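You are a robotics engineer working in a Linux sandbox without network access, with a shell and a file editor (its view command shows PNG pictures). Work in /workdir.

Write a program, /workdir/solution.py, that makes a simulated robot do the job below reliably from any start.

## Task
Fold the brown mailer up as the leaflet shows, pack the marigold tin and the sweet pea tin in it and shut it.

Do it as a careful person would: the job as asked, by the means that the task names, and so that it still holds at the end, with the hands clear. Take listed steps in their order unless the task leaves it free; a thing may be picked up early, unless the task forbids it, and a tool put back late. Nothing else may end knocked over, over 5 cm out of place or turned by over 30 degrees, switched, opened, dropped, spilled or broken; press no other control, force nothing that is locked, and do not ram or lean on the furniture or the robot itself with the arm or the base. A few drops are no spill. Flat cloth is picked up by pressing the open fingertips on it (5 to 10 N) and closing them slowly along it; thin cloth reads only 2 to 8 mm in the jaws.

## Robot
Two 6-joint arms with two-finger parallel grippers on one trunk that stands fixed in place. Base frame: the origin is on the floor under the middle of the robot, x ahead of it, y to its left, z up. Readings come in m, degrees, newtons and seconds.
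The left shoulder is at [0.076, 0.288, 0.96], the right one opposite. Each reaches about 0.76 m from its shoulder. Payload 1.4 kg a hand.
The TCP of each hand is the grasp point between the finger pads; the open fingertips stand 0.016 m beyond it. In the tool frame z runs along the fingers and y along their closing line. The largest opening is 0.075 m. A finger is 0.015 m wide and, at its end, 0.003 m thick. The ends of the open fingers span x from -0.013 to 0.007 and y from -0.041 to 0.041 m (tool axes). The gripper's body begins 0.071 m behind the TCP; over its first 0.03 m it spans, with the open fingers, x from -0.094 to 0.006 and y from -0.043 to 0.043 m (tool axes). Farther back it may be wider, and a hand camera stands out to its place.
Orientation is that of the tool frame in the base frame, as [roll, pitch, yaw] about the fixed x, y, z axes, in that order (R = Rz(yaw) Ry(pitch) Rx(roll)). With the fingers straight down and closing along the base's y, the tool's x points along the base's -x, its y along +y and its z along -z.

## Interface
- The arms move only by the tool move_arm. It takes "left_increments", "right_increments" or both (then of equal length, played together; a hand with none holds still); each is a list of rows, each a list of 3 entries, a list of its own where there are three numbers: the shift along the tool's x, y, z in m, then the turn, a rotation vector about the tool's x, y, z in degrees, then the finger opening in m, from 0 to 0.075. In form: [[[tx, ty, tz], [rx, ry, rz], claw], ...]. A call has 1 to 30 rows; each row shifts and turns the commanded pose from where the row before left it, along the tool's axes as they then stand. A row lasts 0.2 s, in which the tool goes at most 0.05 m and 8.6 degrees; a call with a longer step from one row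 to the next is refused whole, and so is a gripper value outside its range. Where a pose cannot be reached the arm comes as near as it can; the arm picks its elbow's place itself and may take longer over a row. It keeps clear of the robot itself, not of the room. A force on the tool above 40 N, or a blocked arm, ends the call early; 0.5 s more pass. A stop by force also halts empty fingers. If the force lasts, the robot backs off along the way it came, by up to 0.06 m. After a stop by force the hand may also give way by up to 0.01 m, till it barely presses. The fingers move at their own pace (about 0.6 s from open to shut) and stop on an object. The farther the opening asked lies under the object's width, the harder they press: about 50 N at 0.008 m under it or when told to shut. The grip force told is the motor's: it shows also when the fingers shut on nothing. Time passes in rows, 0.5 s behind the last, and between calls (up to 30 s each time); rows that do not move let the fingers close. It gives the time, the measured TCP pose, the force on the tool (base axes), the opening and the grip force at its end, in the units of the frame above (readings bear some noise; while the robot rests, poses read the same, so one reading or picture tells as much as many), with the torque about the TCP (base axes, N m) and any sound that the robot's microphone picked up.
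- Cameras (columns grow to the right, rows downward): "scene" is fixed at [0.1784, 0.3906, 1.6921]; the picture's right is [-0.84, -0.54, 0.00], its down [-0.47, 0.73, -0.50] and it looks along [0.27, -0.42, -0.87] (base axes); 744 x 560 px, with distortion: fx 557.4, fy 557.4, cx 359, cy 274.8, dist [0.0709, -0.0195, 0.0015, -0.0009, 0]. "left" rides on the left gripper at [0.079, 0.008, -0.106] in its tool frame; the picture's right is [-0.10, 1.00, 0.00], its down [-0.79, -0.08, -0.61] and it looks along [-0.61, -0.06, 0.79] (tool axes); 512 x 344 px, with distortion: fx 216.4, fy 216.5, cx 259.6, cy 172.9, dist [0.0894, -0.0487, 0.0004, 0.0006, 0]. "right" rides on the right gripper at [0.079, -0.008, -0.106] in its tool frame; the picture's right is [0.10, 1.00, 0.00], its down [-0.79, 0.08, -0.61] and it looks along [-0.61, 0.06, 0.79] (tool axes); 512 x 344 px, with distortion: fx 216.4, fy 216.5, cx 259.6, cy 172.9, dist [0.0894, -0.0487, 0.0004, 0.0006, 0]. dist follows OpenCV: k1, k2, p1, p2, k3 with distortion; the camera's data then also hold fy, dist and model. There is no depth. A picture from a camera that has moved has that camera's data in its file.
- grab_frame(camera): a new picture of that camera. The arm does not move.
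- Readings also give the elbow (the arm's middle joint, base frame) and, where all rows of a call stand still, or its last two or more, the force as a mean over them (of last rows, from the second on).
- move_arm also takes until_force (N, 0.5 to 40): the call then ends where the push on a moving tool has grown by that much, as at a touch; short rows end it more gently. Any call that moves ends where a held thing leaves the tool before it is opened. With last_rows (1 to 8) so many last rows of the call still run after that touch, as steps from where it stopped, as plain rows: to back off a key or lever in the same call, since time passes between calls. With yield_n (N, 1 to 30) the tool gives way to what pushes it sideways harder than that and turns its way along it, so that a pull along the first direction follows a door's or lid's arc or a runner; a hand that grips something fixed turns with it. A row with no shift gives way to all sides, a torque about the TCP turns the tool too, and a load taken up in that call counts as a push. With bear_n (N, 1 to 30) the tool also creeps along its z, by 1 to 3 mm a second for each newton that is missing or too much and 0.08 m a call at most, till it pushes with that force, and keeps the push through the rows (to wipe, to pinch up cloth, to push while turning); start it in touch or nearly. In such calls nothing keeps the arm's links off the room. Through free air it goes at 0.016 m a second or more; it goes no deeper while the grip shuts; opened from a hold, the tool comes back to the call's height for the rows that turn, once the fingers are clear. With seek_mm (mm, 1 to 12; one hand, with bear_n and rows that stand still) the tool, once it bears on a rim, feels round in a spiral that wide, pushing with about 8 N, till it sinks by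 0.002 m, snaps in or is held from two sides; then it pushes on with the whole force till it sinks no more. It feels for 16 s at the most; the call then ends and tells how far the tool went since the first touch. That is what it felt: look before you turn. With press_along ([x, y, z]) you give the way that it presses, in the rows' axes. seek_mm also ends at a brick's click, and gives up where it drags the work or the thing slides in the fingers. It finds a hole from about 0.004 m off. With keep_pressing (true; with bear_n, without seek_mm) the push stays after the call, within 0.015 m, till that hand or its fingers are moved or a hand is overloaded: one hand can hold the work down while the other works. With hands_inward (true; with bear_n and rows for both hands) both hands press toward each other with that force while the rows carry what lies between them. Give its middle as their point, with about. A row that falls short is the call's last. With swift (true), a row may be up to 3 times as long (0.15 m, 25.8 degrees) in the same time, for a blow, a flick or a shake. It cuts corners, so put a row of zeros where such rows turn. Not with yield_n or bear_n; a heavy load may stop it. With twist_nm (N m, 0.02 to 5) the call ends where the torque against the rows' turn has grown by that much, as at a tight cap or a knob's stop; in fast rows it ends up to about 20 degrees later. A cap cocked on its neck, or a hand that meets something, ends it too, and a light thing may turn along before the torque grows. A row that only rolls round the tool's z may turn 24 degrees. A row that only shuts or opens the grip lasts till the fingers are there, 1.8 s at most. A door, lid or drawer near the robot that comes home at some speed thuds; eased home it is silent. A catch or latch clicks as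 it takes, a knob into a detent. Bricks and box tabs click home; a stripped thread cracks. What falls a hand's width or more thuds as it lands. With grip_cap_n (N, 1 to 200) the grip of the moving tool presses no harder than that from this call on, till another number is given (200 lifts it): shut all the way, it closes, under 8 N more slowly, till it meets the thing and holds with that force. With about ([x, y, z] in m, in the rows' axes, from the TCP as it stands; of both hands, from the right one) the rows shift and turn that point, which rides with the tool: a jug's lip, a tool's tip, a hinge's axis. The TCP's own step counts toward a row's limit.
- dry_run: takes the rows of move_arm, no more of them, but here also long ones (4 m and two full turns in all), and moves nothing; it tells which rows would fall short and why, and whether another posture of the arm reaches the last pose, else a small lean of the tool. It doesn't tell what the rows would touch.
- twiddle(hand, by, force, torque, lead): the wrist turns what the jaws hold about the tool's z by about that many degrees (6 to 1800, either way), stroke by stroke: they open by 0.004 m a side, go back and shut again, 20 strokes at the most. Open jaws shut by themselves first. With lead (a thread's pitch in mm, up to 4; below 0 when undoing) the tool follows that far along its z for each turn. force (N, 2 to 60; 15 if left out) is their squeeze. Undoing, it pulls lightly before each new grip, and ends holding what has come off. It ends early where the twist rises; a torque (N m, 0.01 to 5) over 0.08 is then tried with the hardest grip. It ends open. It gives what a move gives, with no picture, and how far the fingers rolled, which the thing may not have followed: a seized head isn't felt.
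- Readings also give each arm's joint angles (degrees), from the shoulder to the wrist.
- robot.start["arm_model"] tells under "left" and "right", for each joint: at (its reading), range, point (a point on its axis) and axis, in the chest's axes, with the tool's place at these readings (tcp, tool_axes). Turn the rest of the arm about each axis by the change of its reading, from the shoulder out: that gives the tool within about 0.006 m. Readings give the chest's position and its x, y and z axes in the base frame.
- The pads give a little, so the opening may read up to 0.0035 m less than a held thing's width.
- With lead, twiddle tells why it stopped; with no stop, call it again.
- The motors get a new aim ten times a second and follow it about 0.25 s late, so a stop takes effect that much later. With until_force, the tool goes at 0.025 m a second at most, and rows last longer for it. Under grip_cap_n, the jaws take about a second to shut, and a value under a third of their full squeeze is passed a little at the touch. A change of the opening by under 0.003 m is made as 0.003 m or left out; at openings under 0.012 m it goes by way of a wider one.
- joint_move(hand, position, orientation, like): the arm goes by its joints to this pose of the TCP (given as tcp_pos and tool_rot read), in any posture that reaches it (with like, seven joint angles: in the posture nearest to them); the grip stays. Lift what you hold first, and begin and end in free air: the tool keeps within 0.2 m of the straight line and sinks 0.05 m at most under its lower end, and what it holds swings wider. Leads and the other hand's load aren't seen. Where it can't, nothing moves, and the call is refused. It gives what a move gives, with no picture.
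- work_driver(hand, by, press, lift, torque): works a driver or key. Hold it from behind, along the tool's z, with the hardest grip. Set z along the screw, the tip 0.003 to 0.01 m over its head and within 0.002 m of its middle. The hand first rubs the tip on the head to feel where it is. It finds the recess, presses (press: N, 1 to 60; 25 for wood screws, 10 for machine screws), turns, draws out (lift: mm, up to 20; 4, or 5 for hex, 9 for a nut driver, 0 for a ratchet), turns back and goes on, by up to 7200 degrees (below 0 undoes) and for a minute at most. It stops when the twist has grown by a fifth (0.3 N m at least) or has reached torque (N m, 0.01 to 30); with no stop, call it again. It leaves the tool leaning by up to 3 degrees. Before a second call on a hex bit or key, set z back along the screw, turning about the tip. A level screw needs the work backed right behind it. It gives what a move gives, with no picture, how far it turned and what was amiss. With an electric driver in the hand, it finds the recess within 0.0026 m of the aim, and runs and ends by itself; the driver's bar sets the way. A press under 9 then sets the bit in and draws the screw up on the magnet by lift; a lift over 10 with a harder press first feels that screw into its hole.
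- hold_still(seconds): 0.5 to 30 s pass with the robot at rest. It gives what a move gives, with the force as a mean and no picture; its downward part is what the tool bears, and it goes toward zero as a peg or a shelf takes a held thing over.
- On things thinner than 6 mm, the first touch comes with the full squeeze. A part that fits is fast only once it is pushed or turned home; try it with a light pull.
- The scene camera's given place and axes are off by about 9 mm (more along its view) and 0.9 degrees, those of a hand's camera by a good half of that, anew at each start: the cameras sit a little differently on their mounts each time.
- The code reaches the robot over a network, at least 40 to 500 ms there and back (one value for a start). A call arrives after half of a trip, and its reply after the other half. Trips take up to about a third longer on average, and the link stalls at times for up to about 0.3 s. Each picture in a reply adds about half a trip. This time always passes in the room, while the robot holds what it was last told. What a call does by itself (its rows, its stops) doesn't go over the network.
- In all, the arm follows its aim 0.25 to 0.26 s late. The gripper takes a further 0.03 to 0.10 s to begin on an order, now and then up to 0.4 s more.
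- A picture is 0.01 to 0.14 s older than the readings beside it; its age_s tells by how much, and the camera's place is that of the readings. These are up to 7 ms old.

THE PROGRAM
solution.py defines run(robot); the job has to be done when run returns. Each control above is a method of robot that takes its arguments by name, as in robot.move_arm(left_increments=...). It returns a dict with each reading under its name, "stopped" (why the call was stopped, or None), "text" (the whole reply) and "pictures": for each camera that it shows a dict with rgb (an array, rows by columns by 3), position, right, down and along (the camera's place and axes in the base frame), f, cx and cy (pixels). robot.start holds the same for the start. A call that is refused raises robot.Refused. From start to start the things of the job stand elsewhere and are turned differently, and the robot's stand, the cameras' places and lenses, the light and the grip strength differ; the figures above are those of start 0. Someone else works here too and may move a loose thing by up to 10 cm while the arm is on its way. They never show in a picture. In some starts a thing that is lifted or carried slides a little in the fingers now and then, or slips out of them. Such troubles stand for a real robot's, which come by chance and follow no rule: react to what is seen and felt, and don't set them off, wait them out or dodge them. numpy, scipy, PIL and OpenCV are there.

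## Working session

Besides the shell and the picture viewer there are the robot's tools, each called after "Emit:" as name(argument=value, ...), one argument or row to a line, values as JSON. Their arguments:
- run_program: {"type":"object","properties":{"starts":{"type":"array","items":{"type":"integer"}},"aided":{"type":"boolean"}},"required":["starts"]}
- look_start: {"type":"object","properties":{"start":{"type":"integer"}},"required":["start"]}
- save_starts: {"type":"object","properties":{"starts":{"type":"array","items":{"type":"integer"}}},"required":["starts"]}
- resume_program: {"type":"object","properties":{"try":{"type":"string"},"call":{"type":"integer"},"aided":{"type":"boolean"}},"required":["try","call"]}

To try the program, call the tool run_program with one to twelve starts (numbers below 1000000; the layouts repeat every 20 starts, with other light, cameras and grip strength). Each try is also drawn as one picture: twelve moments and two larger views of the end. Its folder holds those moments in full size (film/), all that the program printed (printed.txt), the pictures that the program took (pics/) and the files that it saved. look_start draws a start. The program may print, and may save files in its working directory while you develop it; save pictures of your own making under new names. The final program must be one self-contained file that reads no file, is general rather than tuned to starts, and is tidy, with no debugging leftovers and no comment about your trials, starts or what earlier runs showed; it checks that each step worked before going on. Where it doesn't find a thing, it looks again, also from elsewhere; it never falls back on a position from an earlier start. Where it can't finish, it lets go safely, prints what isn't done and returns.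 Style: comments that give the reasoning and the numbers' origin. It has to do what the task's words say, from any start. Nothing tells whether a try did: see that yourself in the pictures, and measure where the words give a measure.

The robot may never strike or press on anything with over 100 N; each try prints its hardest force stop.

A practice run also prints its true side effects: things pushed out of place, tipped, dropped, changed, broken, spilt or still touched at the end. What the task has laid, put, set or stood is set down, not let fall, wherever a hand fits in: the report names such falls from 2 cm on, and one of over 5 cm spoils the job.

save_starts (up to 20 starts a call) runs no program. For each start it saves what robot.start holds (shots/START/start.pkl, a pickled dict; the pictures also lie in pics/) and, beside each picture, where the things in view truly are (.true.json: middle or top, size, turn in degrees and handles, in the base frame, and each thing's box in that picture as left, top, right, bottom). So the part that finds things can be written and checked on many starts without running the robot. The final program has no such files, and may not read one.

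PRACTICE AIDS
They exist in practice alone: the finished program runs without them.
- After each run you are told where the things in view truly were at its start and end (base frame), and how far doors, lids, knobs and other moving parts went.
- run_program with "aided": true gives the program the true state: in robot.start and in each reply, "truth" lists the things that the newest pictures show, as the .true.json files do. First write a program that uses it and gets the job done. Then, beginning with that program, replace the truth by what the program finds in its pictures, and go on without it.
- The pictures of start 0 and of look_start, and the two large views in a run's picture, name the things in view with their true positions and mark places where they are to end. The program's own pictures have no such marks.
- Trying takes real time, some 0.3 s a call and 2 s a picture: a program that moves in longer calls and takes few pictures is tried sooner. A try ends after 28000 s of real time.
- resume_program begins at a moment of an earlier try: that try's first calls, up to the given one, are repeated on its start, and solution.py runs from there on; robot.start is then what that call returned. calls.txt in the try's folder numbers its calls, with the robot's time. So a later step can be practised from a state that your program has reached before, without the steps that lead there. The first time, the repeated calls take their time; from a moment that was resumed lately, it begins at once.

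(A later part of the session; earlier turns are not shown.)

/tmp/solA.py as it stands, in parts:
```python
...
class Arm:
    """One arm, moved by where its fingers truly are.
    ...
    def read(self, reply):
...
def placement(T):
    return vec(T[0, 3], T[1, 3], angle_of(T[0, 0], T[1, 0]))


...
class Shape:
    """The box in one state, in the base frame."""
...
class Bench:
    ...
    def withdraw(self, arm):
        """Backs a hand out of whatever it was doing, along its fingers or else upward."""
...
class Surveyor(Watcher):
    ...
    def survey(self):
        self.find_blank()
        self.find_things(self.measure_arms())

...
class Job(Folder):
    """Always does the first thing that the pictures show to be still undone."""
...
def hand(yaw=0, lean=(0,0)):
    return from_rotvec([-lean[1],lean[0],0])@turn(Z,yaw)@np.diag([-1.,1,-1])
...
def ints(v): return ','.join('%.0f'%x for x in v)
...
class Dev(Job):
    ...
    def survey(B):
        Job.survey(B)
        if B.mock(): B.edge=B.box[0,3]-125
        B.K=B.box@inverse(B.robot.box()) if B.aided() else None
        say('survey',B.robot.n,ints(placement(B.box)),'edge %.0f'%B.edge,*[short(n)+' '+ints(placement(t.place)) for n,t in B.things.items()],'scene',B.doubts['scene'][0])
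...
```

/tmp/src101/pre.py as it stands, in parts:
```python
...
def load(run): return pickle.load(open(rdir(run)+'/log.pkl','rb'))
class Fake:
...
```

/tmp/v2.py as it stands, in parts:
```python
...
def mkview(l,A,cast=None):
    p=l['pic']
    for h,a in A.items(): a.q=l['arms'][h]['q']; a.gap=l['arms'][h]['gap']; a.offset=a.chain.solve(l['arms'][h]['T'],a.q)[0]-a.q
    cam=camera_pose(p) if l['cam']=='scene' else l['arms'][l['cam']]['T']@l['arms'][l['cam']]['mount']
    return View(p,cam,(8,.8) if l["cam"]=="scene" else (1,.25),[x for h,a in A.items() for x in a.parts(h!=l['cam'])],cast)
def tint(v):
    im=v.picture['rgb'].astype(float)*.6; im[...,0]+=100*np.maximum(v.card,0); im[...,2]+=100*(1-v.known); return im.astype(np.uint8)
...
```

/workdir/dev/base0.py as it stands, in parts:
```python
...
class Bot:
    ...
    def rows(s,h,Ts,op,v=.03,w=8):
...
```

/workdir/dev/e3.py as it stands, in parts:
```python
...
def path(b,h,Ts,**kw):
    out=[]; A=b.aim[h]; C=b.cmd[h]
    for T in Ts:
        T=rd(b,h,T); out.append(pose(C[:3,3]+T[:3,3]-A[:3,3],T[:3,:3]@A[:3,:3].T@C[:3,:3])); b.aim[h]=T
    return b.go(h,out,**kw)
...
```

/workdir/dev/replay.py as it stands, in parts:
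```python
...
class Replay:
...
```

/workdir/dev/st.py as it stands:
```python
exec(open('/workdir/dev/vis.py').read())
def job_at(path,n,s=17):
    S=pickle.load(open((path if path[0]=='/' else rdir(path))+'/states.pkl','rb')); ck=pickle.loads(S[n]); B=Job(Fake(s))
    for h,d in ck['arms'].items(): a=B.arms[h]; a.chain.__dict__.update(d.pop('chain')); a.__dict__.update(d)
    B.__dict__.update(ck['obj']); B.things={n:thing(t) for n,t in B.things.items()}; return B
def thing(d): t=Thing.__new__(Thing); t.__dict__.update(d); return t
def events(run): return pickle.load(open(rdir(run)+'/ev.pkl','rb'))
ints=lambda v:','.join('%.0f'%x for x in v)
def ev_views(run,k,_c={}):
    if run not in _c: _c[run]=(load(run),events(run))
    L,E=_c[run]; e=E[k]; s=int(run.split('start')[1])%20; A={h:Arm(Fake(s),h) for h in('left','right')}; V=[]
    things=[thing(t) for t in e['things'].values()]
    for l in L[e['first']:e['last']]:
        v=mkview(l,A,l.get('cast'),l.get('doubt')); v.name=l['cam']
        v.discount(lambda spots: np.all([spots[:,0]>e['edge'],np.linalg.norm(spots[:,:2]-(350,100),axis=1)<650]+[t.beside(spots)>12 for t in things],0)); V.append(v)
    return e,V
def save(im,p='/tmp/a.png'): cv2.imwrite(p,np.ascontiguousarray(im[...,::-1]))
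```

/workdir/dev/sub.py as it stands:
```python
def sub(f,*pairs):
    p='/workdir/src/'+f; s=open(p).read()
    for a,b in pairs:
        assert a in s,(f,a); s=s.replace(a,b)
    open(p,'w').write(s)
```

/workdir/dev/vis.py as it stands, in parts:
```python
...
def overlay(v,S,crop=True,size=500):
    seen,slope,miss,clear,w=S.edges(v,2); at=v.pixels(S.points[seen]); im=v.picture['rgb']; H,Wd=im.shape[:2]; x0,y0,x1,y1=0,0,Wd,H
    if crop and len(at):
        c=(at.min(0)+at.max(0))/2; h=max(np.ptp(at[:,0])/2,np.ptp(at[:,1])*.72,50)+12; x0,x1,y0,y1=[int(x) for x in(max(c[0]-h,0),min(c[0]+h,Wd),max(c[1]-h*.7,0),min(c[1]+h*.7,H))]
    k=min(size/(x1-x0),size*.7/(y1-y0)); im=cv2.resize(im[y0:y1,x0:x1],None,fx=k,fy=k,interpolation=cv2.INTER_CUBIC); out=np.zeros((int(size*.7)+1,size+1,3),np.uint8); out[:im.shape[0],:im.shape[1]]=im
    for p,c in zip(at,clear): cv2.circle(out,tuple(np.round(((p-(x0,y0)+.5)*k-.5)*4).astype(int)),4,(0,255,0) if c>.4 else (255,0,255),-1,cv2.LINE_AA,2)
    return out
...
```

```bash
cd /workdir; python3 /tmp/q5.py 101_start135:603 101_start135:633 101_start135:712 | cut -c1-200; cat > /tmp/q7.py <<'E'
exec(open('/workdir/dev/st.py').read())
import sys
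run=sys.argv[1]; rows=[]
for k in sys.argv[2:]:
    e,V=ev_views(run,int(k)); S=Shape(*e['got']); rows.append(np.hstack([overlay(v,S) for v in V[:3]]))
save(np.vstack(rows))
E
python3 /tmp/q7.py 101_start135 62 64 78
```

```text
101_start135 603 square the back wall box 429,87,179 seen-box 0,0,1 after 1,-3,-3 {'f': 90, 'b': 50, 'l': -14, 't': 14, 'rbe': 81, 'rfe': 85, 'ri': 10, 'rw': -4, 'lbe': 88, 'lfe': 90, 'li': 9, 'lw': 0
   621 l tips 100,57,45 70,57,45 lag -1,-4,-4 F -4,6,-2 grip 0 
   622 l tips 84,54,45 81,54,45 lag 1,-1,-4 F -3,4,0 grip 0 
   624 l tips 83,25,32 82,25,32 lag 1,-1,-3 F -1,1,6 grip 24 
   625 l tips 101,26,33 71,26,33 lag -2,1,-2 F -4,0,-3 grip 0 
   626 l tips 102,25,80 72,25,80 lag -3,1,-2 F 1,-1,-3 grip 0 
101_start135 633 square the back wall box 431,89,176 seen-box -0,0,-0 after 0,-1,-1 {'f': 90, 'b': 69, 'l': -14, 't': 14, 'rbe': 82, 'rfe': 84, 'ri': 10, 'rw': 0, 'lbe': 88, 'lfe': 89, 'li': 9, 'lw': 
   636 l tips 101,41,40 71,41,40 lag -2,-2,-1 F 2,-1,1 grip 0 
   637 l tips 96,40,38 77,40,38 lag -3,-0,1 F -1,1,0 grip 0 
   639 l tips 86,25,29 84,25,29 lag -1,-1,-0 F -1,3,5 grip 23 
   640 l tips 102,26,30 71,26,30 lag -2,0,1 F -1,-1,-2 grip 0 
   641 l tips 101,26,77 71,26,76 lag -2,0,1 F -0,0,-4 grip 0 
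101_start135 712 square the back wall box 420,149,-106 seen-box -0,-1,-1 after 4,-4,2 {'f': 89, 'b': 67, 'l': -13, 't': 14, 'rbe': 81, 'rfe': 84, 'ri': 10, 'rw': 1, 'lbe': 89, 'lfe': 90, 'li': 9, 'lw'
   731 l tips -68,41,41 -99,41,41 lag -0,-0,-1 F 0,0,2 grip 0 
   732 l tips -77,39,37 -90,39,37 lag -1,1,2 F 0,-7,1 grip 0 
   734 l tips -83,21,28 -84,21,28 lag -1,3,1 F -0,0,6 grip 23 
   735 l tips -67,26,33 -98,26,33 lag -2,1,-2 F -0,1,-4 grip 0 
   736 l tips -68,26,81 -99,25,80 lag -0,1,-2 F -0,-1,0 grip 0 
```

View /tmp/a.png

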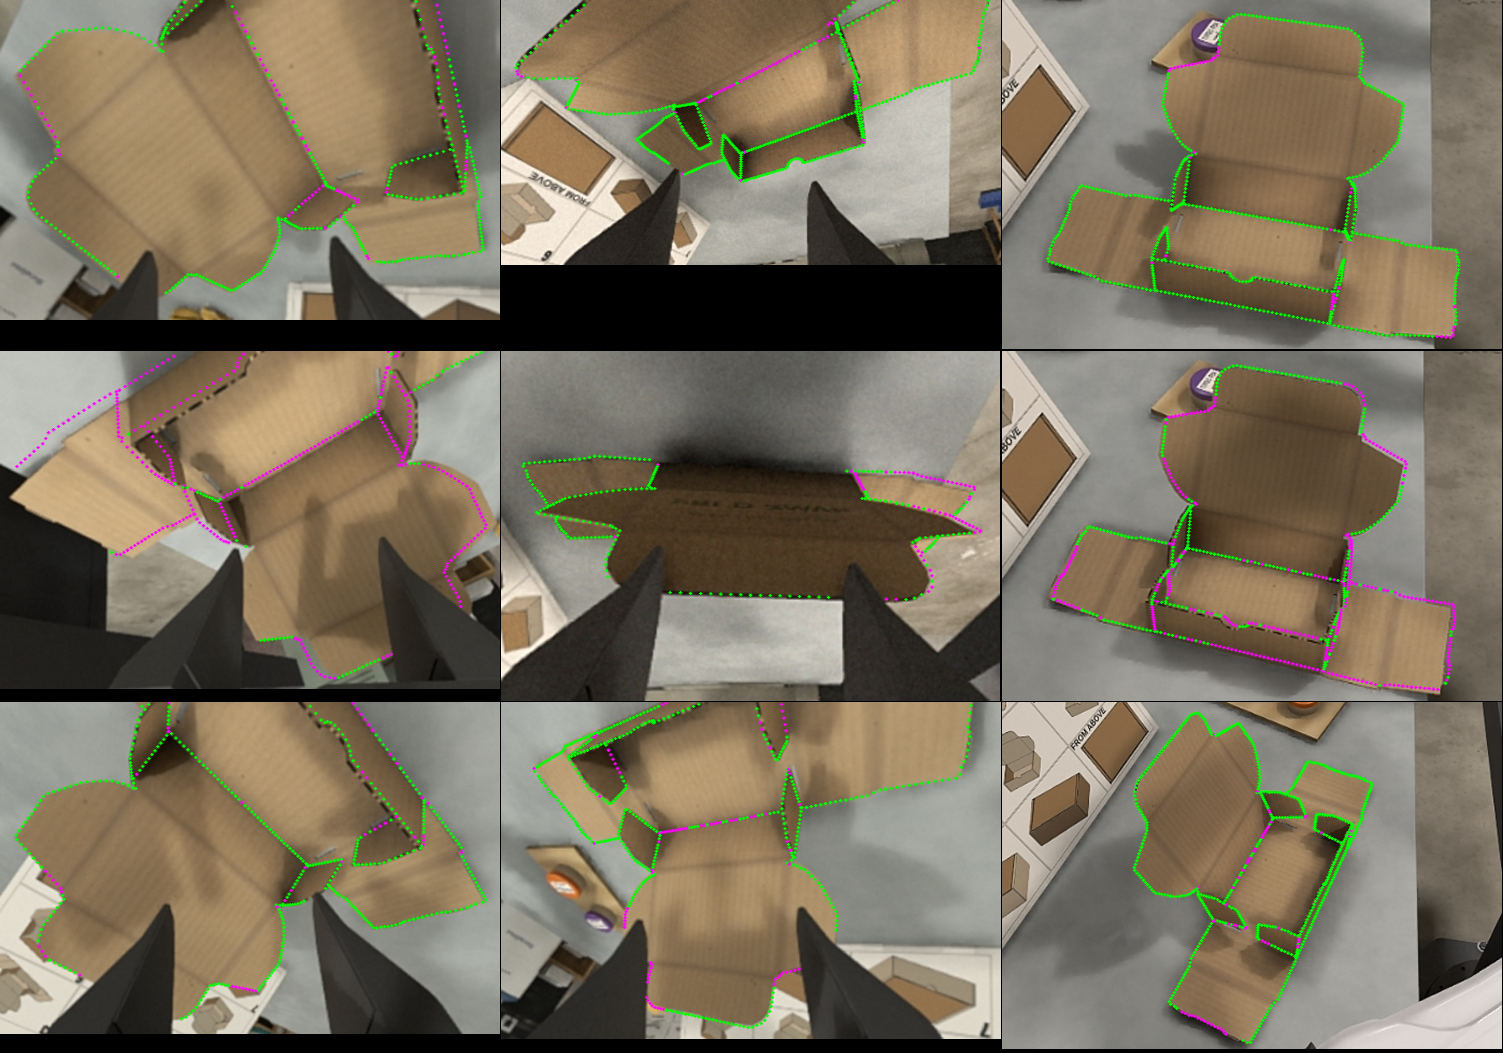

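```bash
cd /workdir; cat > /tmp/q8.py <<'E'
exec(open('/workdir/dev/st.py').read())
import os
for d in sorted(glob.glob('/workdir/runs/098_*')+glob.glob('/workdir/runs/101_*')+glob.glob('/workdir/runs/091_*')):
    run=os.path.basename(d)
    SS=pickle.load(open(d+'/states.pkl','rb')); O=[pickle.loads(SS[k])['obj'] for k in sorted(SS)]; o=[]
    for a,b in zip(O,O[1:]):
        t=a['task']; A,Bb=a['angles'],b['angles']
        if 'back ear' in t: o.append('%s%.0f>%.0f(%.0f)'%(t[9],A['back'],Bb['back'],Bb[t[9:-3]]))
        if t=='square the back wall': o.append('S%.0f>%.0f'%(A['back'],Bb['back']))
        if t.startswith('raise the left'): o.append('F>%.0f'%(Bb['back'])); 
        if t.startswith('roll the left'): o.append('lid%.0f'%A['lid']); break
    print(run[-3:],*o)
E
python3 /tmp/q8.py; sed -n 1,75p src/c_model.py
```

```text
101 l83>82(89) r82>65(82) S69>91 F>90 lid-1
102 l88>83(88) r84>73(85) S74>91 F>90 lid-10
108 l91>84(88) r83>70(84) S71>91 F>88 lid-4
109 l84>84(88) r83>68(83) S69>87 S85>87 F>87 lid-7
111 l88>83(86) r83>65(81) S66>88 F>88 lid-8
112 l87>83(87) r83>69(85) S71>92 F>89 lid-1
114
115 l85>84(89) r84>71(74) r71>68(88) S70>91 F>89 lid1
116 l83>82(90) r82>67(91) S68>88 F>85 S85>87 lid-9
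117 l87>82(88) r83>69(84) S70>90 F>89 lid-1
118 l88>84(85) r85>73(84) S74>91 F>88 lid-10
119 l78>65(86) r68>63(86) S63>83 S80>84 S84>83 S83>82 S82>84 F>83 S81>83 lid3
120
121 l83>83(90) r83>66(82) S69>88 F>87 lid-10
122 l88>83(92) r84>72(82) S74>91 F>90 lid-9
123
124
125 l84>83(89) r82>71(83) S71>88 F>86 lid-9
126 l79>79(86) r78>67(85) S67>84 S84>84 S84>84 F>83 S83>84 lid-5
127 l89>84(85) r84>74(85) S75>91 F>90 lid-10
128 l82>82(87) r83>71(79) S73>73 S73>73 S73>73 S73>73 S73>73 S73>73 S73>73
129 l88>83(86) r83>70(83) S72>90 F>89 lid-2
134 l82>83(88) r82>65(80) S67>86 S84>86 F>86 lid-1
137 l88>81(86) r82>69(83) S73>90 F>87 lid-3
130 l90>84(88) r84>71(81) S72>91 F>89 lid-13
131 l84>83(90) r83>67(79) S68>89 F>86 lid-0
132 l85>83(92) r83>70(81) S71>87 F>85 S85>86 lid-13
133 l83>83(99) r83>73(86) S73>86 F>85 S85>86 lid-14
135 l87>83(89) r84>52(62) r52>44(81) S47>69 S69>69 S69>69 S69>69 S69>69 S69>69 S69>69
136
139 l80>69(86) r71>65(87) S68>85 S85>85 S83>85 F>83 S83>85 lid-1
140 l87>84(87) r84>77(88) S77>92 F>91 lid-2
143 l84>83(86) r83>67(82) S68>86 F>83 S83>86 lid-13
144 l87>84(89) r83>72(85) S73>90 F>89 lid-1
148 l87>82(88) r83>68(78) r68>66(86) S68>89 F>86 S85>88 lid-1
157 l87>83(85) r83>72(86) S73>89 F>87 lid-13


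# ---- The mailer's model ----

TABLE = 740.0       # height of the table top
CARD = 1.6          # thickness of the card
TIN_RADIUS, TIN_HEIGHT, BOARD = 26.5, 26.0, 11.0     # the tins, and the thickness of the board under them


def placed(x, y, yaw):
    return pose(vec(x, y, TABLE), turn(Z, yaw))


def placement(T):
    return vec(T[0, 3], T[1, 3], angle_of(T[0, 0], T[1, 0]))


def turned_near(place, other):
    """The same place, with its yaw counted so that it is within half a turn of the other's."""
    return place - 360 * np.round((place - other)[..., 2:] / 360) * Z


def haul(place, other):
    """How far apart two places of the box are; a degree counts as 3 mm."""
    return np.linalg.norm((turned_near(place, other) - other) * [1, 1, 3], axis=-1)


def mirrored(outline):
    return [(-u, v) for u, v in outline[::-1]]


def blank_panels():
    """Name -> (parent, a point of the crease, the crease's axis, outline), all in the flat blank.

    The box's frame has u along the long side (to the right, seen from the front), v from the front
    toward the lid and w up; its origin is on the table under the middle of the floor.
    """
    notch = [(11 * cos(a), -105.4 + 11 * sin(a)) for a in range(180, -1, -36)]
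    tuck = [(73.6, 209.8), (73.4, 238), (68.6, 250.5), (57, 257.4)]
    panels = {
        "floor": (None, None, None, [(-85.7, -53.5), (85.7, -53.5), (85.7, 53.5), (-85.7, 53.5)]),
        "front": ("floor", (0, -53.5), -X, [(83.4, -105.4), (83.4, -53.5), (-83.4, -53.5), (-83.4, -105.4)] + notch),
        "back": ("floor", (0, 53.5), X, [(-83.4, 53.5), (83.4, 53.5), (83.4, 105.4), (-83.4, 105.4)]),
        "lid": ("back", (0, 105.4), X, [(-78, 105.4), (78, 105.4), (78, 209.8), (-78, 209.8)]),
        "tuck": ("lid", (0, 209.8), X, tuck + mirrored(tuck)),
    }
    ear = [(83.4, 55.3), (132.8, 55.3), (132.8, 88.3), (109.6, 102), (83.4, 104.4)]
    wing = [(78, 108), (85, 110), (95, 115.5), (107.3, 128.3), (121.7, 152.5), (121.7, 190.7), (78, 206.2)]
    inner = [(142.7, 51.3), (193.3, 48.4), (193.3, 38.5), (195.1, 36.5), (195.1, 20), (193.3, 18)]
    right = {
        "back ear": ("back", 83.4, ear),
        "front ear": ("front", 83.4, [(u, -v) for u, v in ear[::-1]]),
        "outer": ("floor", 85.7, [(85.7, -54.2), (137.8, -54.2), (137.8, 54.2), (85.7, 54.2)]),
        "top": ("{} outer", 137.8, [(137.8, -53), (142.7, -52), (142.7, 52), (137.8, 53)]),
        "inner": ("{} top", 142.7, [(u, -v) for u, v in inner] + inner[::-1]),
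        "wing": ("lid", 78, wing),
    }
    for side, sign in (("right", 1), ("left", -1)):
        for name, (parent, u, outline) in right.items():
            panels[f"{side} {name}"] = (parent.format(side), (sign * u, 0), -sign * Y,
                                        outline if sign > 0 else mirrored(outline))
    return panels


PANELS = blank_panels()


def panel_poses(angles):
    """Where each panel's part of the flat blank is taken by these fold angles (missing ones are flat)."""
    poses = {}
    for name, (parent, point, axis, _) in PANELS.items():
        if parent is None:
            poses[name] = np.eye(4)
        else:
            R, p = turn(axis, angles.get(name, 0)), vec(*point, CARD / 2)
```

```bash
cd /workdir; cat dev/replay.py; ls shots | tr '\n' ' '; sed -n 40,54p src/e_flat.py
```

```text
exec(open('/workdir/dev/st.py').read())
class Replay:
    class Refused(Exception): pass
    def __init__(s,run):
        s.start=pickle.load(open('/workdir/shots/%s/start.pkl'%run.split('start')[1],'rb')); s.M={m['n']:m for m in movs(run)}; s.L={l['n']:l for l in load(run)}; s.n=0; s.last=s.start
    def __getattr__(s,name):
        def g(**kw):
            s.n+=1
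            if name=='grab_frame': l=s.L[s.n]; assert l['cam']==kw['camera']; return {**s.last,'pictures':{l['cam']:l['pic']},'text':''}
            if name=='dry_run': return {'text':''}
            s.last={**s.M[s.n]['r'],'text':''}; return s.last
        return g
0 1 10 11 114 12 120 121 122 123 124 125 126 127 128 129 13 134 137 14 15 16 17 18 19 2 3 4 5 6 7 8 9             arm.offset, arm.mount, arm.extra = own[:6], nudge(arm.given_mount, own[6:12]), own[12]
        out = [x[3:] / spread]
        for arm, q, camera, weights, marks, pixels, picture in shots:
            out.append(weights @ difference(arm.chain.forward(q + arm.offset) @ arm.mount, placed(*x[:3]) @ camera))
            out.append((project(picture, arm.mount, marks) - pixels).ravel() / 1.5)
        for arm, q, point in touches:
            out.append([(apply(arm.chain.forward(q + arm.offset), point + arm.extra * Z)[2] - TABLE - CARD) / 0.3])
        return np.concatenate(out)

    first = [placement(box)] + [np.r_[arm.offset, difference(arm.given_mount, arm.mount), arm.extra] for arm in arms]
    best = least_squares(misses, np.concatenate(first), loss="soft_l1", f_scale=2).x
    misses(best)
    box = placed(*best[:3])
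    seen = [arm.chain.forward(q + arm.offset) @ arm.mount @ inverse(camera) for arm, q, camera, *_ in shots]
    return box, [np.linalg.norm(apply(T, FLAT) - apply(box, FLAT), axis=1).mean() for T in seen]
```

Emit:
save_starts(
  starts=[136],
)

```text
shots/136: start.pkl, pics/000_scene.true.json, pics/000_right.true.json, pics/000_left.true.json
```

```bash
cd /workdir; cat > /tmp/q9.py <<'E'
exec(open('/workdir/dev/replay.py').read())
B=Job(Replay('101_start136')); _c=calibrate; IM=[]
def calibrate(shots,touches,box):
    r=_c(shots,touches,box); print(B.robot.n,ints(placement(r[0])),' '.join('%s%.0f'%(s[0].hand[0],m) for s,m in zip(shots,r[1]))); return r
_a=agreement
def agreement(shape,views):
    r=_a(shape,views); print('   ',views[0].name if hasattr(views[0],'name') else '', 'agree %.2f %.0f'%r, 'cast',views[0].cast,end=' '); IM.append(overlay(views[0],shape,False,370)); return r
_b=Job.blank_in
def blank_in(s,v,near):
    r=_b(s,v,near); W.append(r[1]); return r
W=[]; Job.blank_in=blank_in
_cb=Job.camera_on_blank
def cb(s,v): r=_cb(s,v); print('share %.2f'%W[-1],bool(r)); return r
Job.camera_on_blank=cb
for k in range(2):
    try: B.survey()
    except Trouble as t: print(t)
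    for arm in B.arms.values(): B.withdraw(arm)
IM=IM[:12]; save(np.vstack([np.hstack(IM[i:i+4]) for i in range(0,12,4)]))
E
python3 /tmp/q9.py
```

```text
    scene agree 0.97 352 cast (np.float32(-0.08831992), np.float32(-0.06943734)) share 0.60 True
    left agree 0.37 264 cast (np.float32(3.2493845e-06), np.float32(-1.8650666e-05)) share -0.27 False
11 393,223,-62 
    left agree 0.24 253 cast (np.float32(0.00020575151), np.float32(-1.4230609e-06)) share -0.35 False
14 393,223,-62 
    left agree 0.24 123 cast (np.float32(3.2493845e-06), np.float32(-1.8650666e-05)) share 0.09 False
17 393,223,-62 
    left agree 0.08 111 cast (np.float32(0.00020575151), np.float32(-1.4230609e-06)) share -0.11 False
20 393,223,-62 
    left agree 0.48 146 cast (np.float32(0.00020575151), np.float32(-1.4230609e-06)) share -0.05 False
23 393,223,-62 
    left agree 0.08 156 cast (np.float32(0.00020575151), np.float32(-1.4230609e-06)) share 0.03 False
25 393,223,-62 
    left agree 0.53 136 cast (np.float32(0.00020575151), np.float32(-1.4230609e-06)) share 0.01 False
27 393,223,-62 
    left agree 0.03 120 cast (np.float32(0.00020575151), np.float32(-1.4230609e-06)) share -0.28 False
30 393,223,-62 
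the pictures of the flat mailer do not agree with each other
    scene agree 0.97 352 cast (np.float32(-0.08831992), np.float32(-0.06943734)) share 0.60 True
    left agree 0.07 290 cast (np.float32(0.00020575151), np.float32(-1.4230609e-06)) share -0.27 False
38 393,223,-62 
    left agree 0.20 253 cast (np.float32(0.00020575151), np.float32(-1.4230609e-06)) share -0.40 False
41 393,223,-62 
    left agree 0.14 128 cast (np.float32(0.00020575151), np.float32(-1.4230609e-06)) share -0.04 False
44 393,223,-62 
    left agree 0.07 114 cast (np.float32(0.00020575151), np.float32(-1.4230609e-06)) share -0.19 False
47 393,223,-62 
    left agree 0.53 147 cast (np.float32(0.00020575151), np.float32(-1.4230609e-06)) share -0.01 False
50 393,223,-62 
    left agree 0.62 150 cast (np.float32(0.00020575151), np.float32(-1.4230609e-06)) share 0.11 False
52 393,223,-62 
    left agree 0.76 137 cast (np.float32(0.00020575151), np.float32(-1.4230609e-06)) share 0.18 False
54 393,223,-62 
    left agree 0.01 131 cast (np.float32(0.00020575151), np.float32(-1.4230609e-06)) share -0.29 False
57 393,223,-62 
the pictures of the flat mailer do not agree with each other
```

View /tmp/a.png

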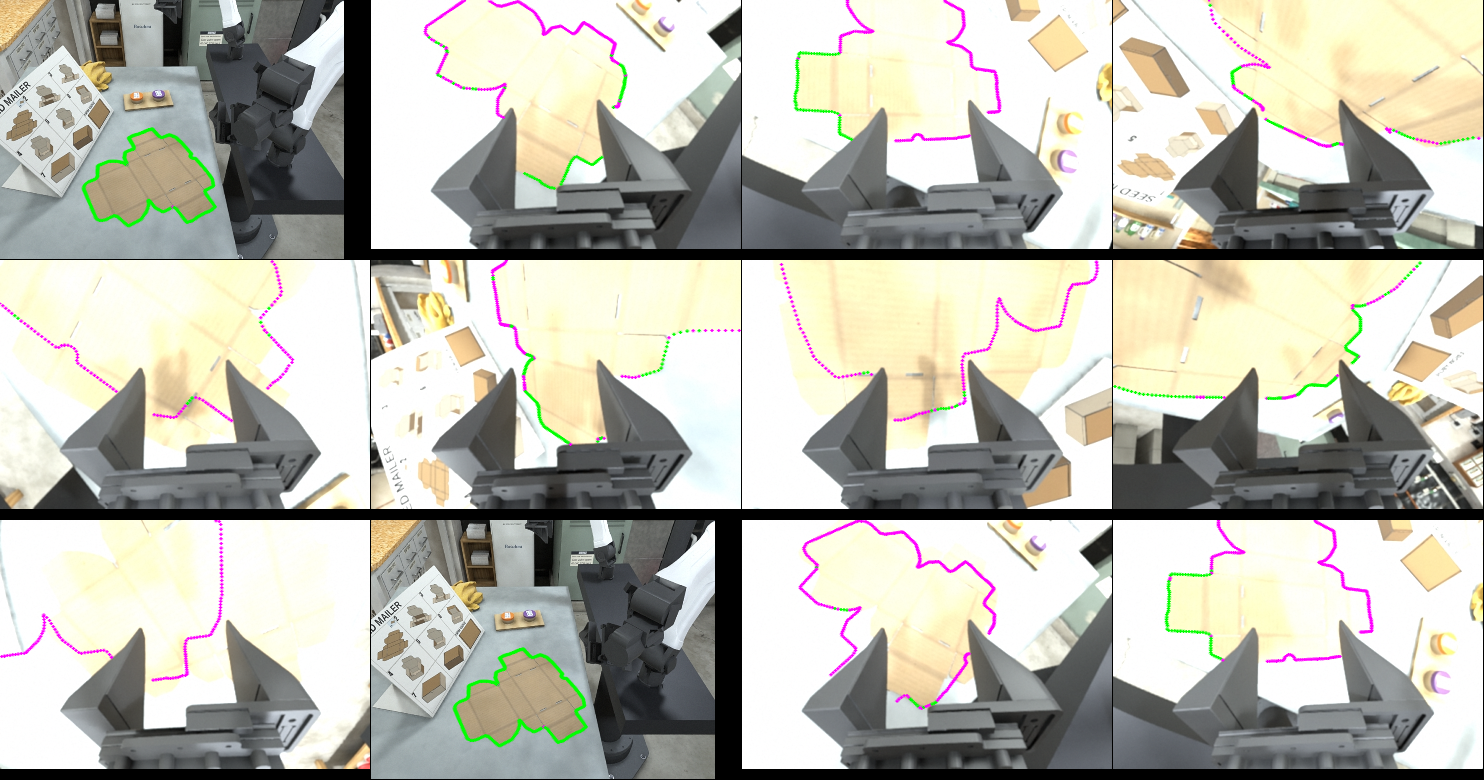

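```bash
cd /workdir; sed -n 20,85p src/d_cam.py; grep -n "def edges" -A38 src/d_fit.py; grep -n "def score" -A16 src/d_fit.py; cat > /tmp/q10.py <<'E'
exec(open('/workdir/dev/st.py').read())
import os
from PIL import Image
for d in sorted(glob.glob('/workdir/runs/098_*')+glob.glob('/workdir/runs/101_*')):
    o=[]
    for cam in('left','right','scene'):
        fs=sorted(glob.glob(d+'/pics/0[0-9][0-9]_%s.png'%cam))[1:7]
        if not fs: continue
        im=np.array([np.array(Image.open(f).convert('RGB')) for f in fs]).astype(int)[:,:150] if cam!='scene' else np.array([np.array(Image.open(f).convert('RGB')) for f in fs]).astype(int)
        card=im[...,0]-im[...,2]>15
        o.append('%s clip %.2f card %s'%(cam[0],(im[...,0]>250).mean(),ints(np.median(im[card],0))))
    print(d[-3:],*o)
E
python3 /tmp/q10.py
```

```text
    return np.stack([picture["f"] * xd + picture["cx"], picture["fy"] * yd + picture["cy"]], -1)


def read_at(image, pixels):
    """The image's values between its pixels, and 0 outside it."""
    flat = pixels.reshape(-1, 2).astype(np.float32)
    rows = np.resize(flat, (len(flat) // 4096 + 1, min(len(flat), 4096) or 1, 2))      # remap wants a picture's shape
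    return cv2.remap(image, rows, None, cv2.INTER_LINEAR).ravel()[:len(flat)].reshape(pixels.shape[:-1])


def grid(xs, ys, z):
    return np.stack(np.broadcast_arrays(np.asarray(xs, float)[:, None], ys, z), -1)


class View:
    """A picture and its camera's pose. Colours are logarithms of ratios, which shadow and exposure leave alone,
    and count from the grey table's (the `cast`). Card is then 0.4 to 0.9 warmer than the table."""

    def __init__(self, picture, camera, doubt, robot_parts, cast=None):
        self.picture, self.camera, self.doubt = picture, camera, np.repeat(doubt, 3)
        smooth = cv2.GaussianBlur(picture["rgb"].astype(np.float32), (0, 0), 0.6)
        red, green, blue = np.log(smooth + 8).transpose(2, 0, 1)
        self.light = (red + green + blue) / 3
        covered = self.cover(robot_parts)
        spots = self.pixels(grid(np.arange(230, 520, 6), np.arange(-300, 500, 6), TABLE))
        spots = spots[read_at(1 - covered.astype(np.float32), spots) > 0.99]
        light, warmth, redness = (read_at(image, spots) for image in (self.light, red - blue, red - green))
        if cast is None:
            bright = light > np.median(light) - 0.3
            grey = bright & (abs(warmth - np.percentile(warmth[bright], 12)) < 0.1)
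            cast = np.median(warmth[grey]), np.median(redness[grey])
        self.cast, self.warmth, self.redness = cast, red - blue - cast[0], red - green - cast[1]
        grey = abs(warmth - cast[0]) < 0.1
        table = np.percentile(light[grey], 70) if grey.sum() > 200 else np.percentile(self.light, 90)
        self.light -= table
        brown = (self.warmth > 0.3) & (self.light > -2)
        # Card only gets warmer than 0.7 in deep shade. The robot's dark parts are wider than a line of shadow.
        garish = (self.warmth > 0.55 - 0.55 * self.light) & (self.warmth > 0.75)
        odd = garish | (abs(self.redness - 0.42 * self.warmth) > 0.2) | ~brown & (self.light < -0.75)
        odd = cv2.morphologyEx(odd.astype(np.uint8), cv2.MORPH_OPEN, np.ones((5, 5)))
        self.known = 1 - cv2.dilate((odd | covered & ~brown).astype(np.float32), np.ones((3, 3)))
        self.card = np.clip(self.warmth / 0.21 - 1, -1, 1) * self.known  # 1 on card, -1 off it, 0 where one can't tell
        self.evidence = self.card

    def pixels(self, points):
        return project(self.picture, self.camera, points)

    def discount(self, bare):
        """Floor, wood and print may look like card, so its colour only counts in front of the bare table."""
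        picture, (height, width) = self.picture, self.light.shape
        matrix = np.array([[picture["f"], 0, picture["cx"]], [0, picture["fy"], picture["cy"]], Z])
        pixels = grid(np.arange(1.5, height, 4), np.arange(1.5, width, 4), 0)[..., 1::-1]
        flat = cv2.undistortPoints(pixels.reshape(-1, 1, 2).copy(), matrix, np.array(picture["dist"]))[:, 0]
        rays = np.c_[flat, np.ones(len(flat))] @ self.camera[:3, :3].T
        spots = self.camera[:3, 3] + rays * (TABLE - self.camera[2, 3]) / np.minimum(rays[:, 2:], -1e-3)
        counts = cv2.resize(bare(spots).reshape(pixels.shape[:2]).astype(np.float32), (width, height))
        self.evidence = np.minimum(self.card, counts)

    def cover(self, parts):
        """The pixels that these convex things cover, each given by points on it."""
        mask = np.zeros(self.light.shape, np.uint8)
        for points in parts:
            points = points[(points - self.camera[:3, 3]) @ self.camera[:3, 2] > 12]
            if len(points) > 2:
                cv2.fillConvexPoly(mask, cv2.convexHull(np.clip(self.pixels(points), -3000, 3000).astype(np.int32)), 1)
        return mask > 0
69:    def edges(self, view, reach):
70-        """Looks across each visible edge, up to `reach` pixels either way, for where the picture has it.
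71-
72-        Returns which samples these are, their pixels per mm across the edge (as a vector in the base frame),
73-        how many pixels further out the edge is seen, and how clearly, from 0 to 1.
74-        """
75-        eye = view.camera[:3, 3]
76-        at = view.pixels(self.points)
77-        seen = np.nonzero((read_at(view.known, at) > 0.5) & ((self.points - eye) @ view.camera[:3, 2] > 40))[0]
78-        seen = seen[~(self.hits(eye, self.points[seen]) < -1.2).any(0)]
79-        points, at, out = self.points[seen], at[seen], self.out[seen]
80-        rate = np.stack([view.pixels(points + 0.1 * axis) - at for axis in (X, Y, Z)], -1) / 0.1
81-        along = (rate @ np.cross(out, self.normal[seen])[..., None])[..., 0]
82-        across = along[:, ::-1] * [1, -1] / (np.linalg.norm(along, axis=1, keepdims=True) + 1e-9)
83-        slope = (across[:, None] @ rate)[:, 0]
84-        sense = np.where((slope * out).sum(1) < 0, -1, 1)[:, None]
85-        across, slope = across * sense, slope * sense
86-        at = at + across * CARD / 2 * abs((slope * self.normal[seen]).sum(1, keepdims=True))
87-        beyond = points + 3 * slope / (slope ** 2).sum(1, keepdims=True)
88-        inner = ~np.isnan(self.hits(eye, beyond)).all(0)      # there is more card behind, so only its shade differs
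89-        steps = np.arange(-reach - 2, reach + 2.1, 0.5)
90-        lines = at[:, None] + steps[:, None] * across[:, None]
91-        card, light, known = (read_at(image, lines) for image in (view.card, view.light, view.known))
92-        shading = abs(light[:, 1:-5] - light[:, 5:-1]) / 0.22 * (np.minimum(card[:, :-6], card[:, 6:]) > 0)
93-        drop = np.where(inner[:, None], shading, (card[:, :-6] - card[:, 6:]) / 1.3)
94-        drop = drop * (np.minimum(known[:, :-6], known[:, 6:]) > 0.9)
95-        peaks = (drop[:, 1:-1] >= drop[:, :-2]) & (drop[:, 1:-1] >= drop[:, 2:])
96-        offsets = steps[4:-4]
97-        clear = np.clip(drop[:, 1:-1], 0, 1) * peaks * (1 - 0.5 * (offsets / reach) ** 2)
98-        k, rows = clear.argmax(1), np.arange(len(seen))
99-        a, b, c = (drop[rows, k + i] for i in range(3))
100-        finer = np.clip(0.25 * (c - a) / np.maximum(2 * b - a - c, 1e-6), -0.25, 0.25)
101-        size = np.minimum(np.linalg.norm(along, axis=1) * 4 / 2.5, 1)      # samples under 2.5 pixels apart tell less
102-        judged = known[:, [len(steps) // 2 - 4, len(steps) // 2 + 4]].min(1) > 0.5
103-        # Shades differ all over the card, so an inner edge is only told from its neighbours at close range.
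104-        return seen, slope, offsets[k] + finer, clear[rows, k], size * judged * np.where(inner, 0.6 * (reach < 7), 1)
105-
106-    def outline(self, view):
107-        """The pixels that the box covers."""
117:    def score(self, views, reach=3):
118-        """How well the views bear this state out: card under its outline, and edges where it has them."""
119-        total = 0
120-        for view in views:
121-            clear, weight = self.edges(view, reach)[3:]
122-            total += (weight * (clear - 0.4)).sum() + cv2.sumElems(view.evidence * self.outline(view))[0] / 25
123-        return total
124-
125-    def rates(self, seen, slope):
126-        """Pixels across each edge per unit of the box's x, y and yaw and of each fold angle."""
127-        points = self.points[seen]
128-        pivots = np.array([self.box[:3, 3]] +
129-                          [apply(T, (*PANELS[name][1], CARD / 2)) for name, T in zip(HINGES, self.poses[1:])])
130-        axes = np.array([Z] + [T[:3, :3] @ PANELS[name][2] for name, T in zip(HINGES, self.poses[1:])])
131-        turns = np.radians((np.cross(axes, points[:, None] - pivots) * slope[:, None]).sum(2))
132-        return np.c_[slope[:, :2], turns[:, 0], turns[:, 1:] * MOVED_BY[self.used][seen]]
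133-
120 l clip 0.00 card 170,146,114 r clip 0.00 card 163,143,111 s clip 0.00 card 142,122,93
121 l clip 0.01 card 195,168,129 r clip 0.00 card 163,145,113 s clip 0.01 card 170,157,129
122 l clip 0.00 card 164,148,118 r clip 0.00 card 157,138,109 s clip 0.00 card 145,131,107
123 l clip 0.02 card 188,156,117 r clip 0.00 card 149,125,92 s clip 0.00 card 142,132,102
124 l clip 0.00 card 177,154,119 r clip 0.00 card 167,144,112 s clip 0.00 card 152,134,103
125 l clip 0.00 card 176,145,109 r clip 0.00 card 174,147,108 s clip 0.00 card 171,148,124
126 l clip 0.07 card 205,174,135 r clip 0.00 card 154,136,103 s clip 0.03 card 152,143,121
127 l clip 0.01 card 201,176,136 r clip 0.00 card 161,144,111 s clip 0.07 card 186,171,134
128 l clip 0.00 card 182,154,111 r clip 0.00 card 178,152,111 s clip 0.04 card 156,141,113
129 l clip 0.00 card 176,159,120 r clip 0.00 card 198,164,122 s clip 0.00 card 165,144,111
134 l clip 0.00 card 178,147,107 r clip 0.00 card 171,144,103 s clip 0.00 card 142,136,108
137 l clip 0.00 card 191,162,124 r clip 0.00 card 179,152,117 s clip 0.06 card 175,153,128
130 l clip 0.01 card 208,176,133 r clip 0.01 card 191,162,121 s clip 0.00 card 166,149,122
131 l clip 0.00 card 197,164,122 r clip 0.00 card 164,136,99 s clip 0.00 card 142,127,105
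132 l clip 0.01 card 191,159,121 r clip 0.00 card 143,115,84 s clip 0.00 card 177,157,134
133 l clip 0.08 card 198,167,132 r clip 0.00 card 203,167,130 s clip 0.00 card 170,149,121
135 l clip 0.00 card 173,148,111 r clip 0.00 card 172,145,108 s clip 0.00 card 148,130,101
136 l clip 0.85 card 255,254,213 s clip 0.00 card 174,157,126
139 l clip 0.00 card 197,169,126 r clip 0.01 card 192,164,122 s clip 0.11 card 164,146,114
140 l clip 0.01 card 196,167,122 r clip 0.00 card 193,170,130 s clip 0.02 card 168,150,117
143 l clip 0.01 card 180,151,113 r clip 0.01 card 180,139,95 s clip 0.00 card 125,103,79
144 l clip 0.00 card 180,149,111 r clip 0.00 card 176,145,107 s clip 0.00 card 153,138,112
148 l clip 0.00 card 170,145,105 r clip 0.00 card 175,148,105 s clip 0.00 card 142,130,99
157 l clip 0.00 card 156,135,103 r clip 0.00 card 153,130,97 s clip 0.03 card 150,130,102
```

```bash
cd /workdir; cat > /tmp/e5.py <<'E'
exec(open('/workdir/dev/sub.py').read())
sub('d_cam.py',
('''        self.cast, self.warmth, self.redness = cast, red - blue - cast[0], red - green - cast[1]
''','''        # Overexposure cuts off red and then green, which leaves card a faint yellow. That is made up to card's colour.
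        yellow = np.maximum(green - blue - max(cast[0] - cast[1], 0), 0)
        more = (smooth[..., 1] > 248) * np.clip(0.25 - yellow, 0, 6 * yellow)
        green = green + more
        red = np.maximum(red, (smooth[..., 0] > 248) * (green + 0.72 * (yellow + more)))
        self.cast, self.warmth, self.redness = cast, red - blue - cast[0], red - green - cast[1]
'''))
E
cd src; python3 /tmp/e5.py; cd ..; cat >> /tmp/q9.py <<'E'
E
sed -i 's/^for k in range(2):/for k in range(1):/; s/except Trouble as t: print(t)/except Exception as t: print(repr(t)); break/; s/^IM=IM\[:12\]/IM=(IM*2)[:12]/' /tmp/q9.py; python3 /tmp/q9.py | sed 's/cast (.*))//'
```

```text
    scene agree 0.97 352  share 0.60 True
    left agree 0.90 265  share 0.79 True
11 379,228,-62 l0
    left agree 0.87 243  share 0.60 True
14 384,231,-61 l2 l2
    left agree 0.90 135  share 0.55 True
17 384,230,-61 l3 l2 l4
    left agree 0.85 141  share 0.52 True
20 384,230,-61 l2 l2 l4 l2
KeyError(22)Traceback (most recent call last):
  File "/tmp/q9.py", line 19, in <module>
    IM=(IM*2)[:12]; save(np.vstack([np.hstack(IM[i:i+4]) for i in range(0,12,4)]))
                         ~~~~~~~~~^^^^^^^^^^^^^^^^^^^^^^^^^^^^^^^^^^^^^^^^^^^^^^^
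    return _nx.concatenate(arrs, 0, dtype=dtype, casting=casting)
           ~~~~~~~~~~~~~~~^^^^^^^^^^^^^^^^^^^^^^^^^^^^^^^^^^^^^^^
ValueError: all the input array dimensions except for the concatenation axis must match exactly, but along dimension 1, the array at index 0 has size 1484 and the array at index 2 has size 742
```

View /tmp/a.png

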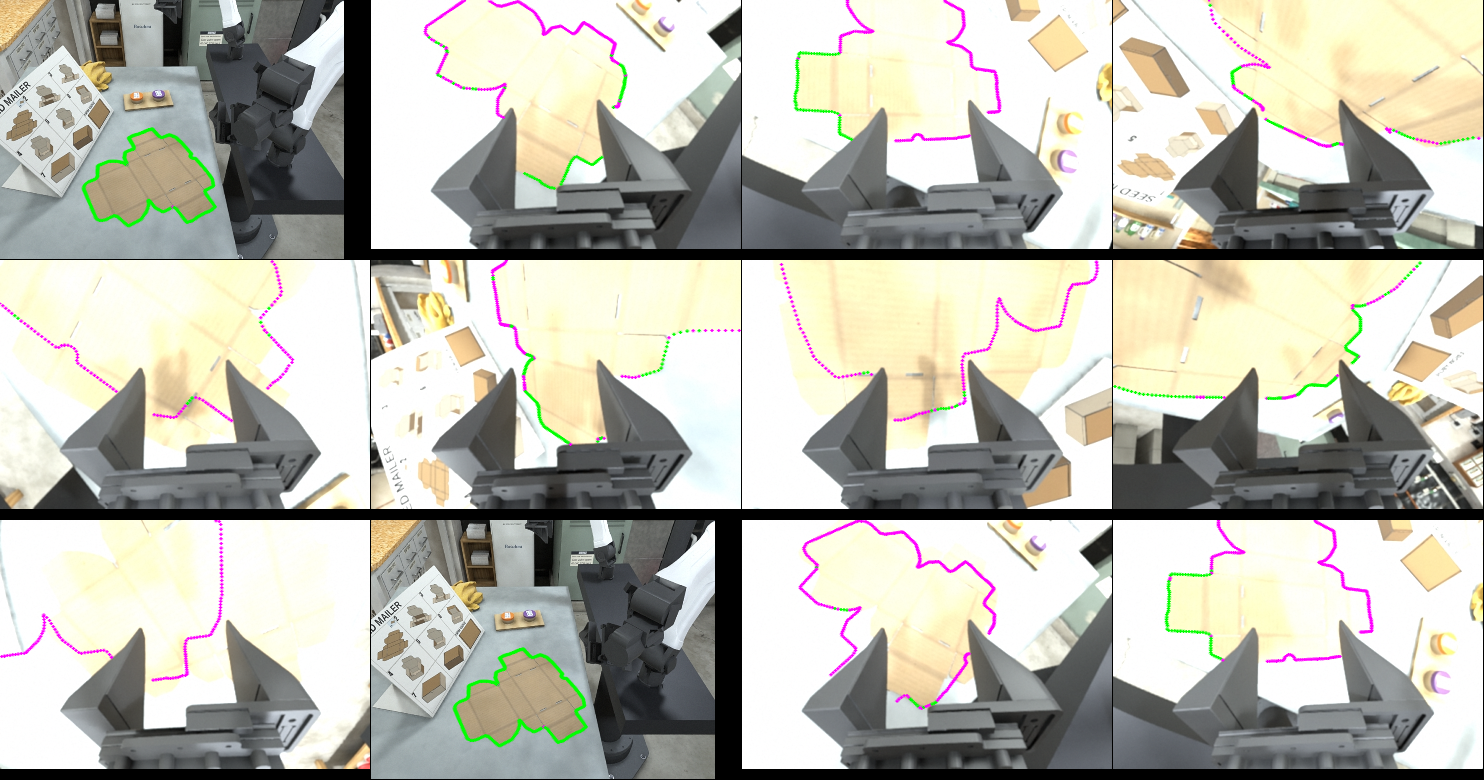

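```bash
cd /workdir; cat > /tmp/q11.py <<'E'
exec(open('/workdir/dev/st.py').read())
rows=[]
for run,cam,ks in(('101_start136','left',(1,2,6,8)),('101_start133','left',None),('101_start139','scene',None)):
    s=int(run[-3:])%20; A={h:Arm(Fake(s),h) for h in('left','right')}; L=[l for l in load(run) if l['cam']==cam]
    ks=ks or np.argsort([-(l['pic']['rgb'][...,0]>250).mean() for l in L])[[0,2,5,9]]
    rows.append(np.hstack([cv2.resize((lambda v:(setattr(v,'evidence',v.card),tint(v))[1])(mkview(L[k],A,L[k]['cast'])),(340,228)) for k in ks]))
save(np.vstack(rows))
E
python3 /tmp/q11.py
```

```text
(no output)
```

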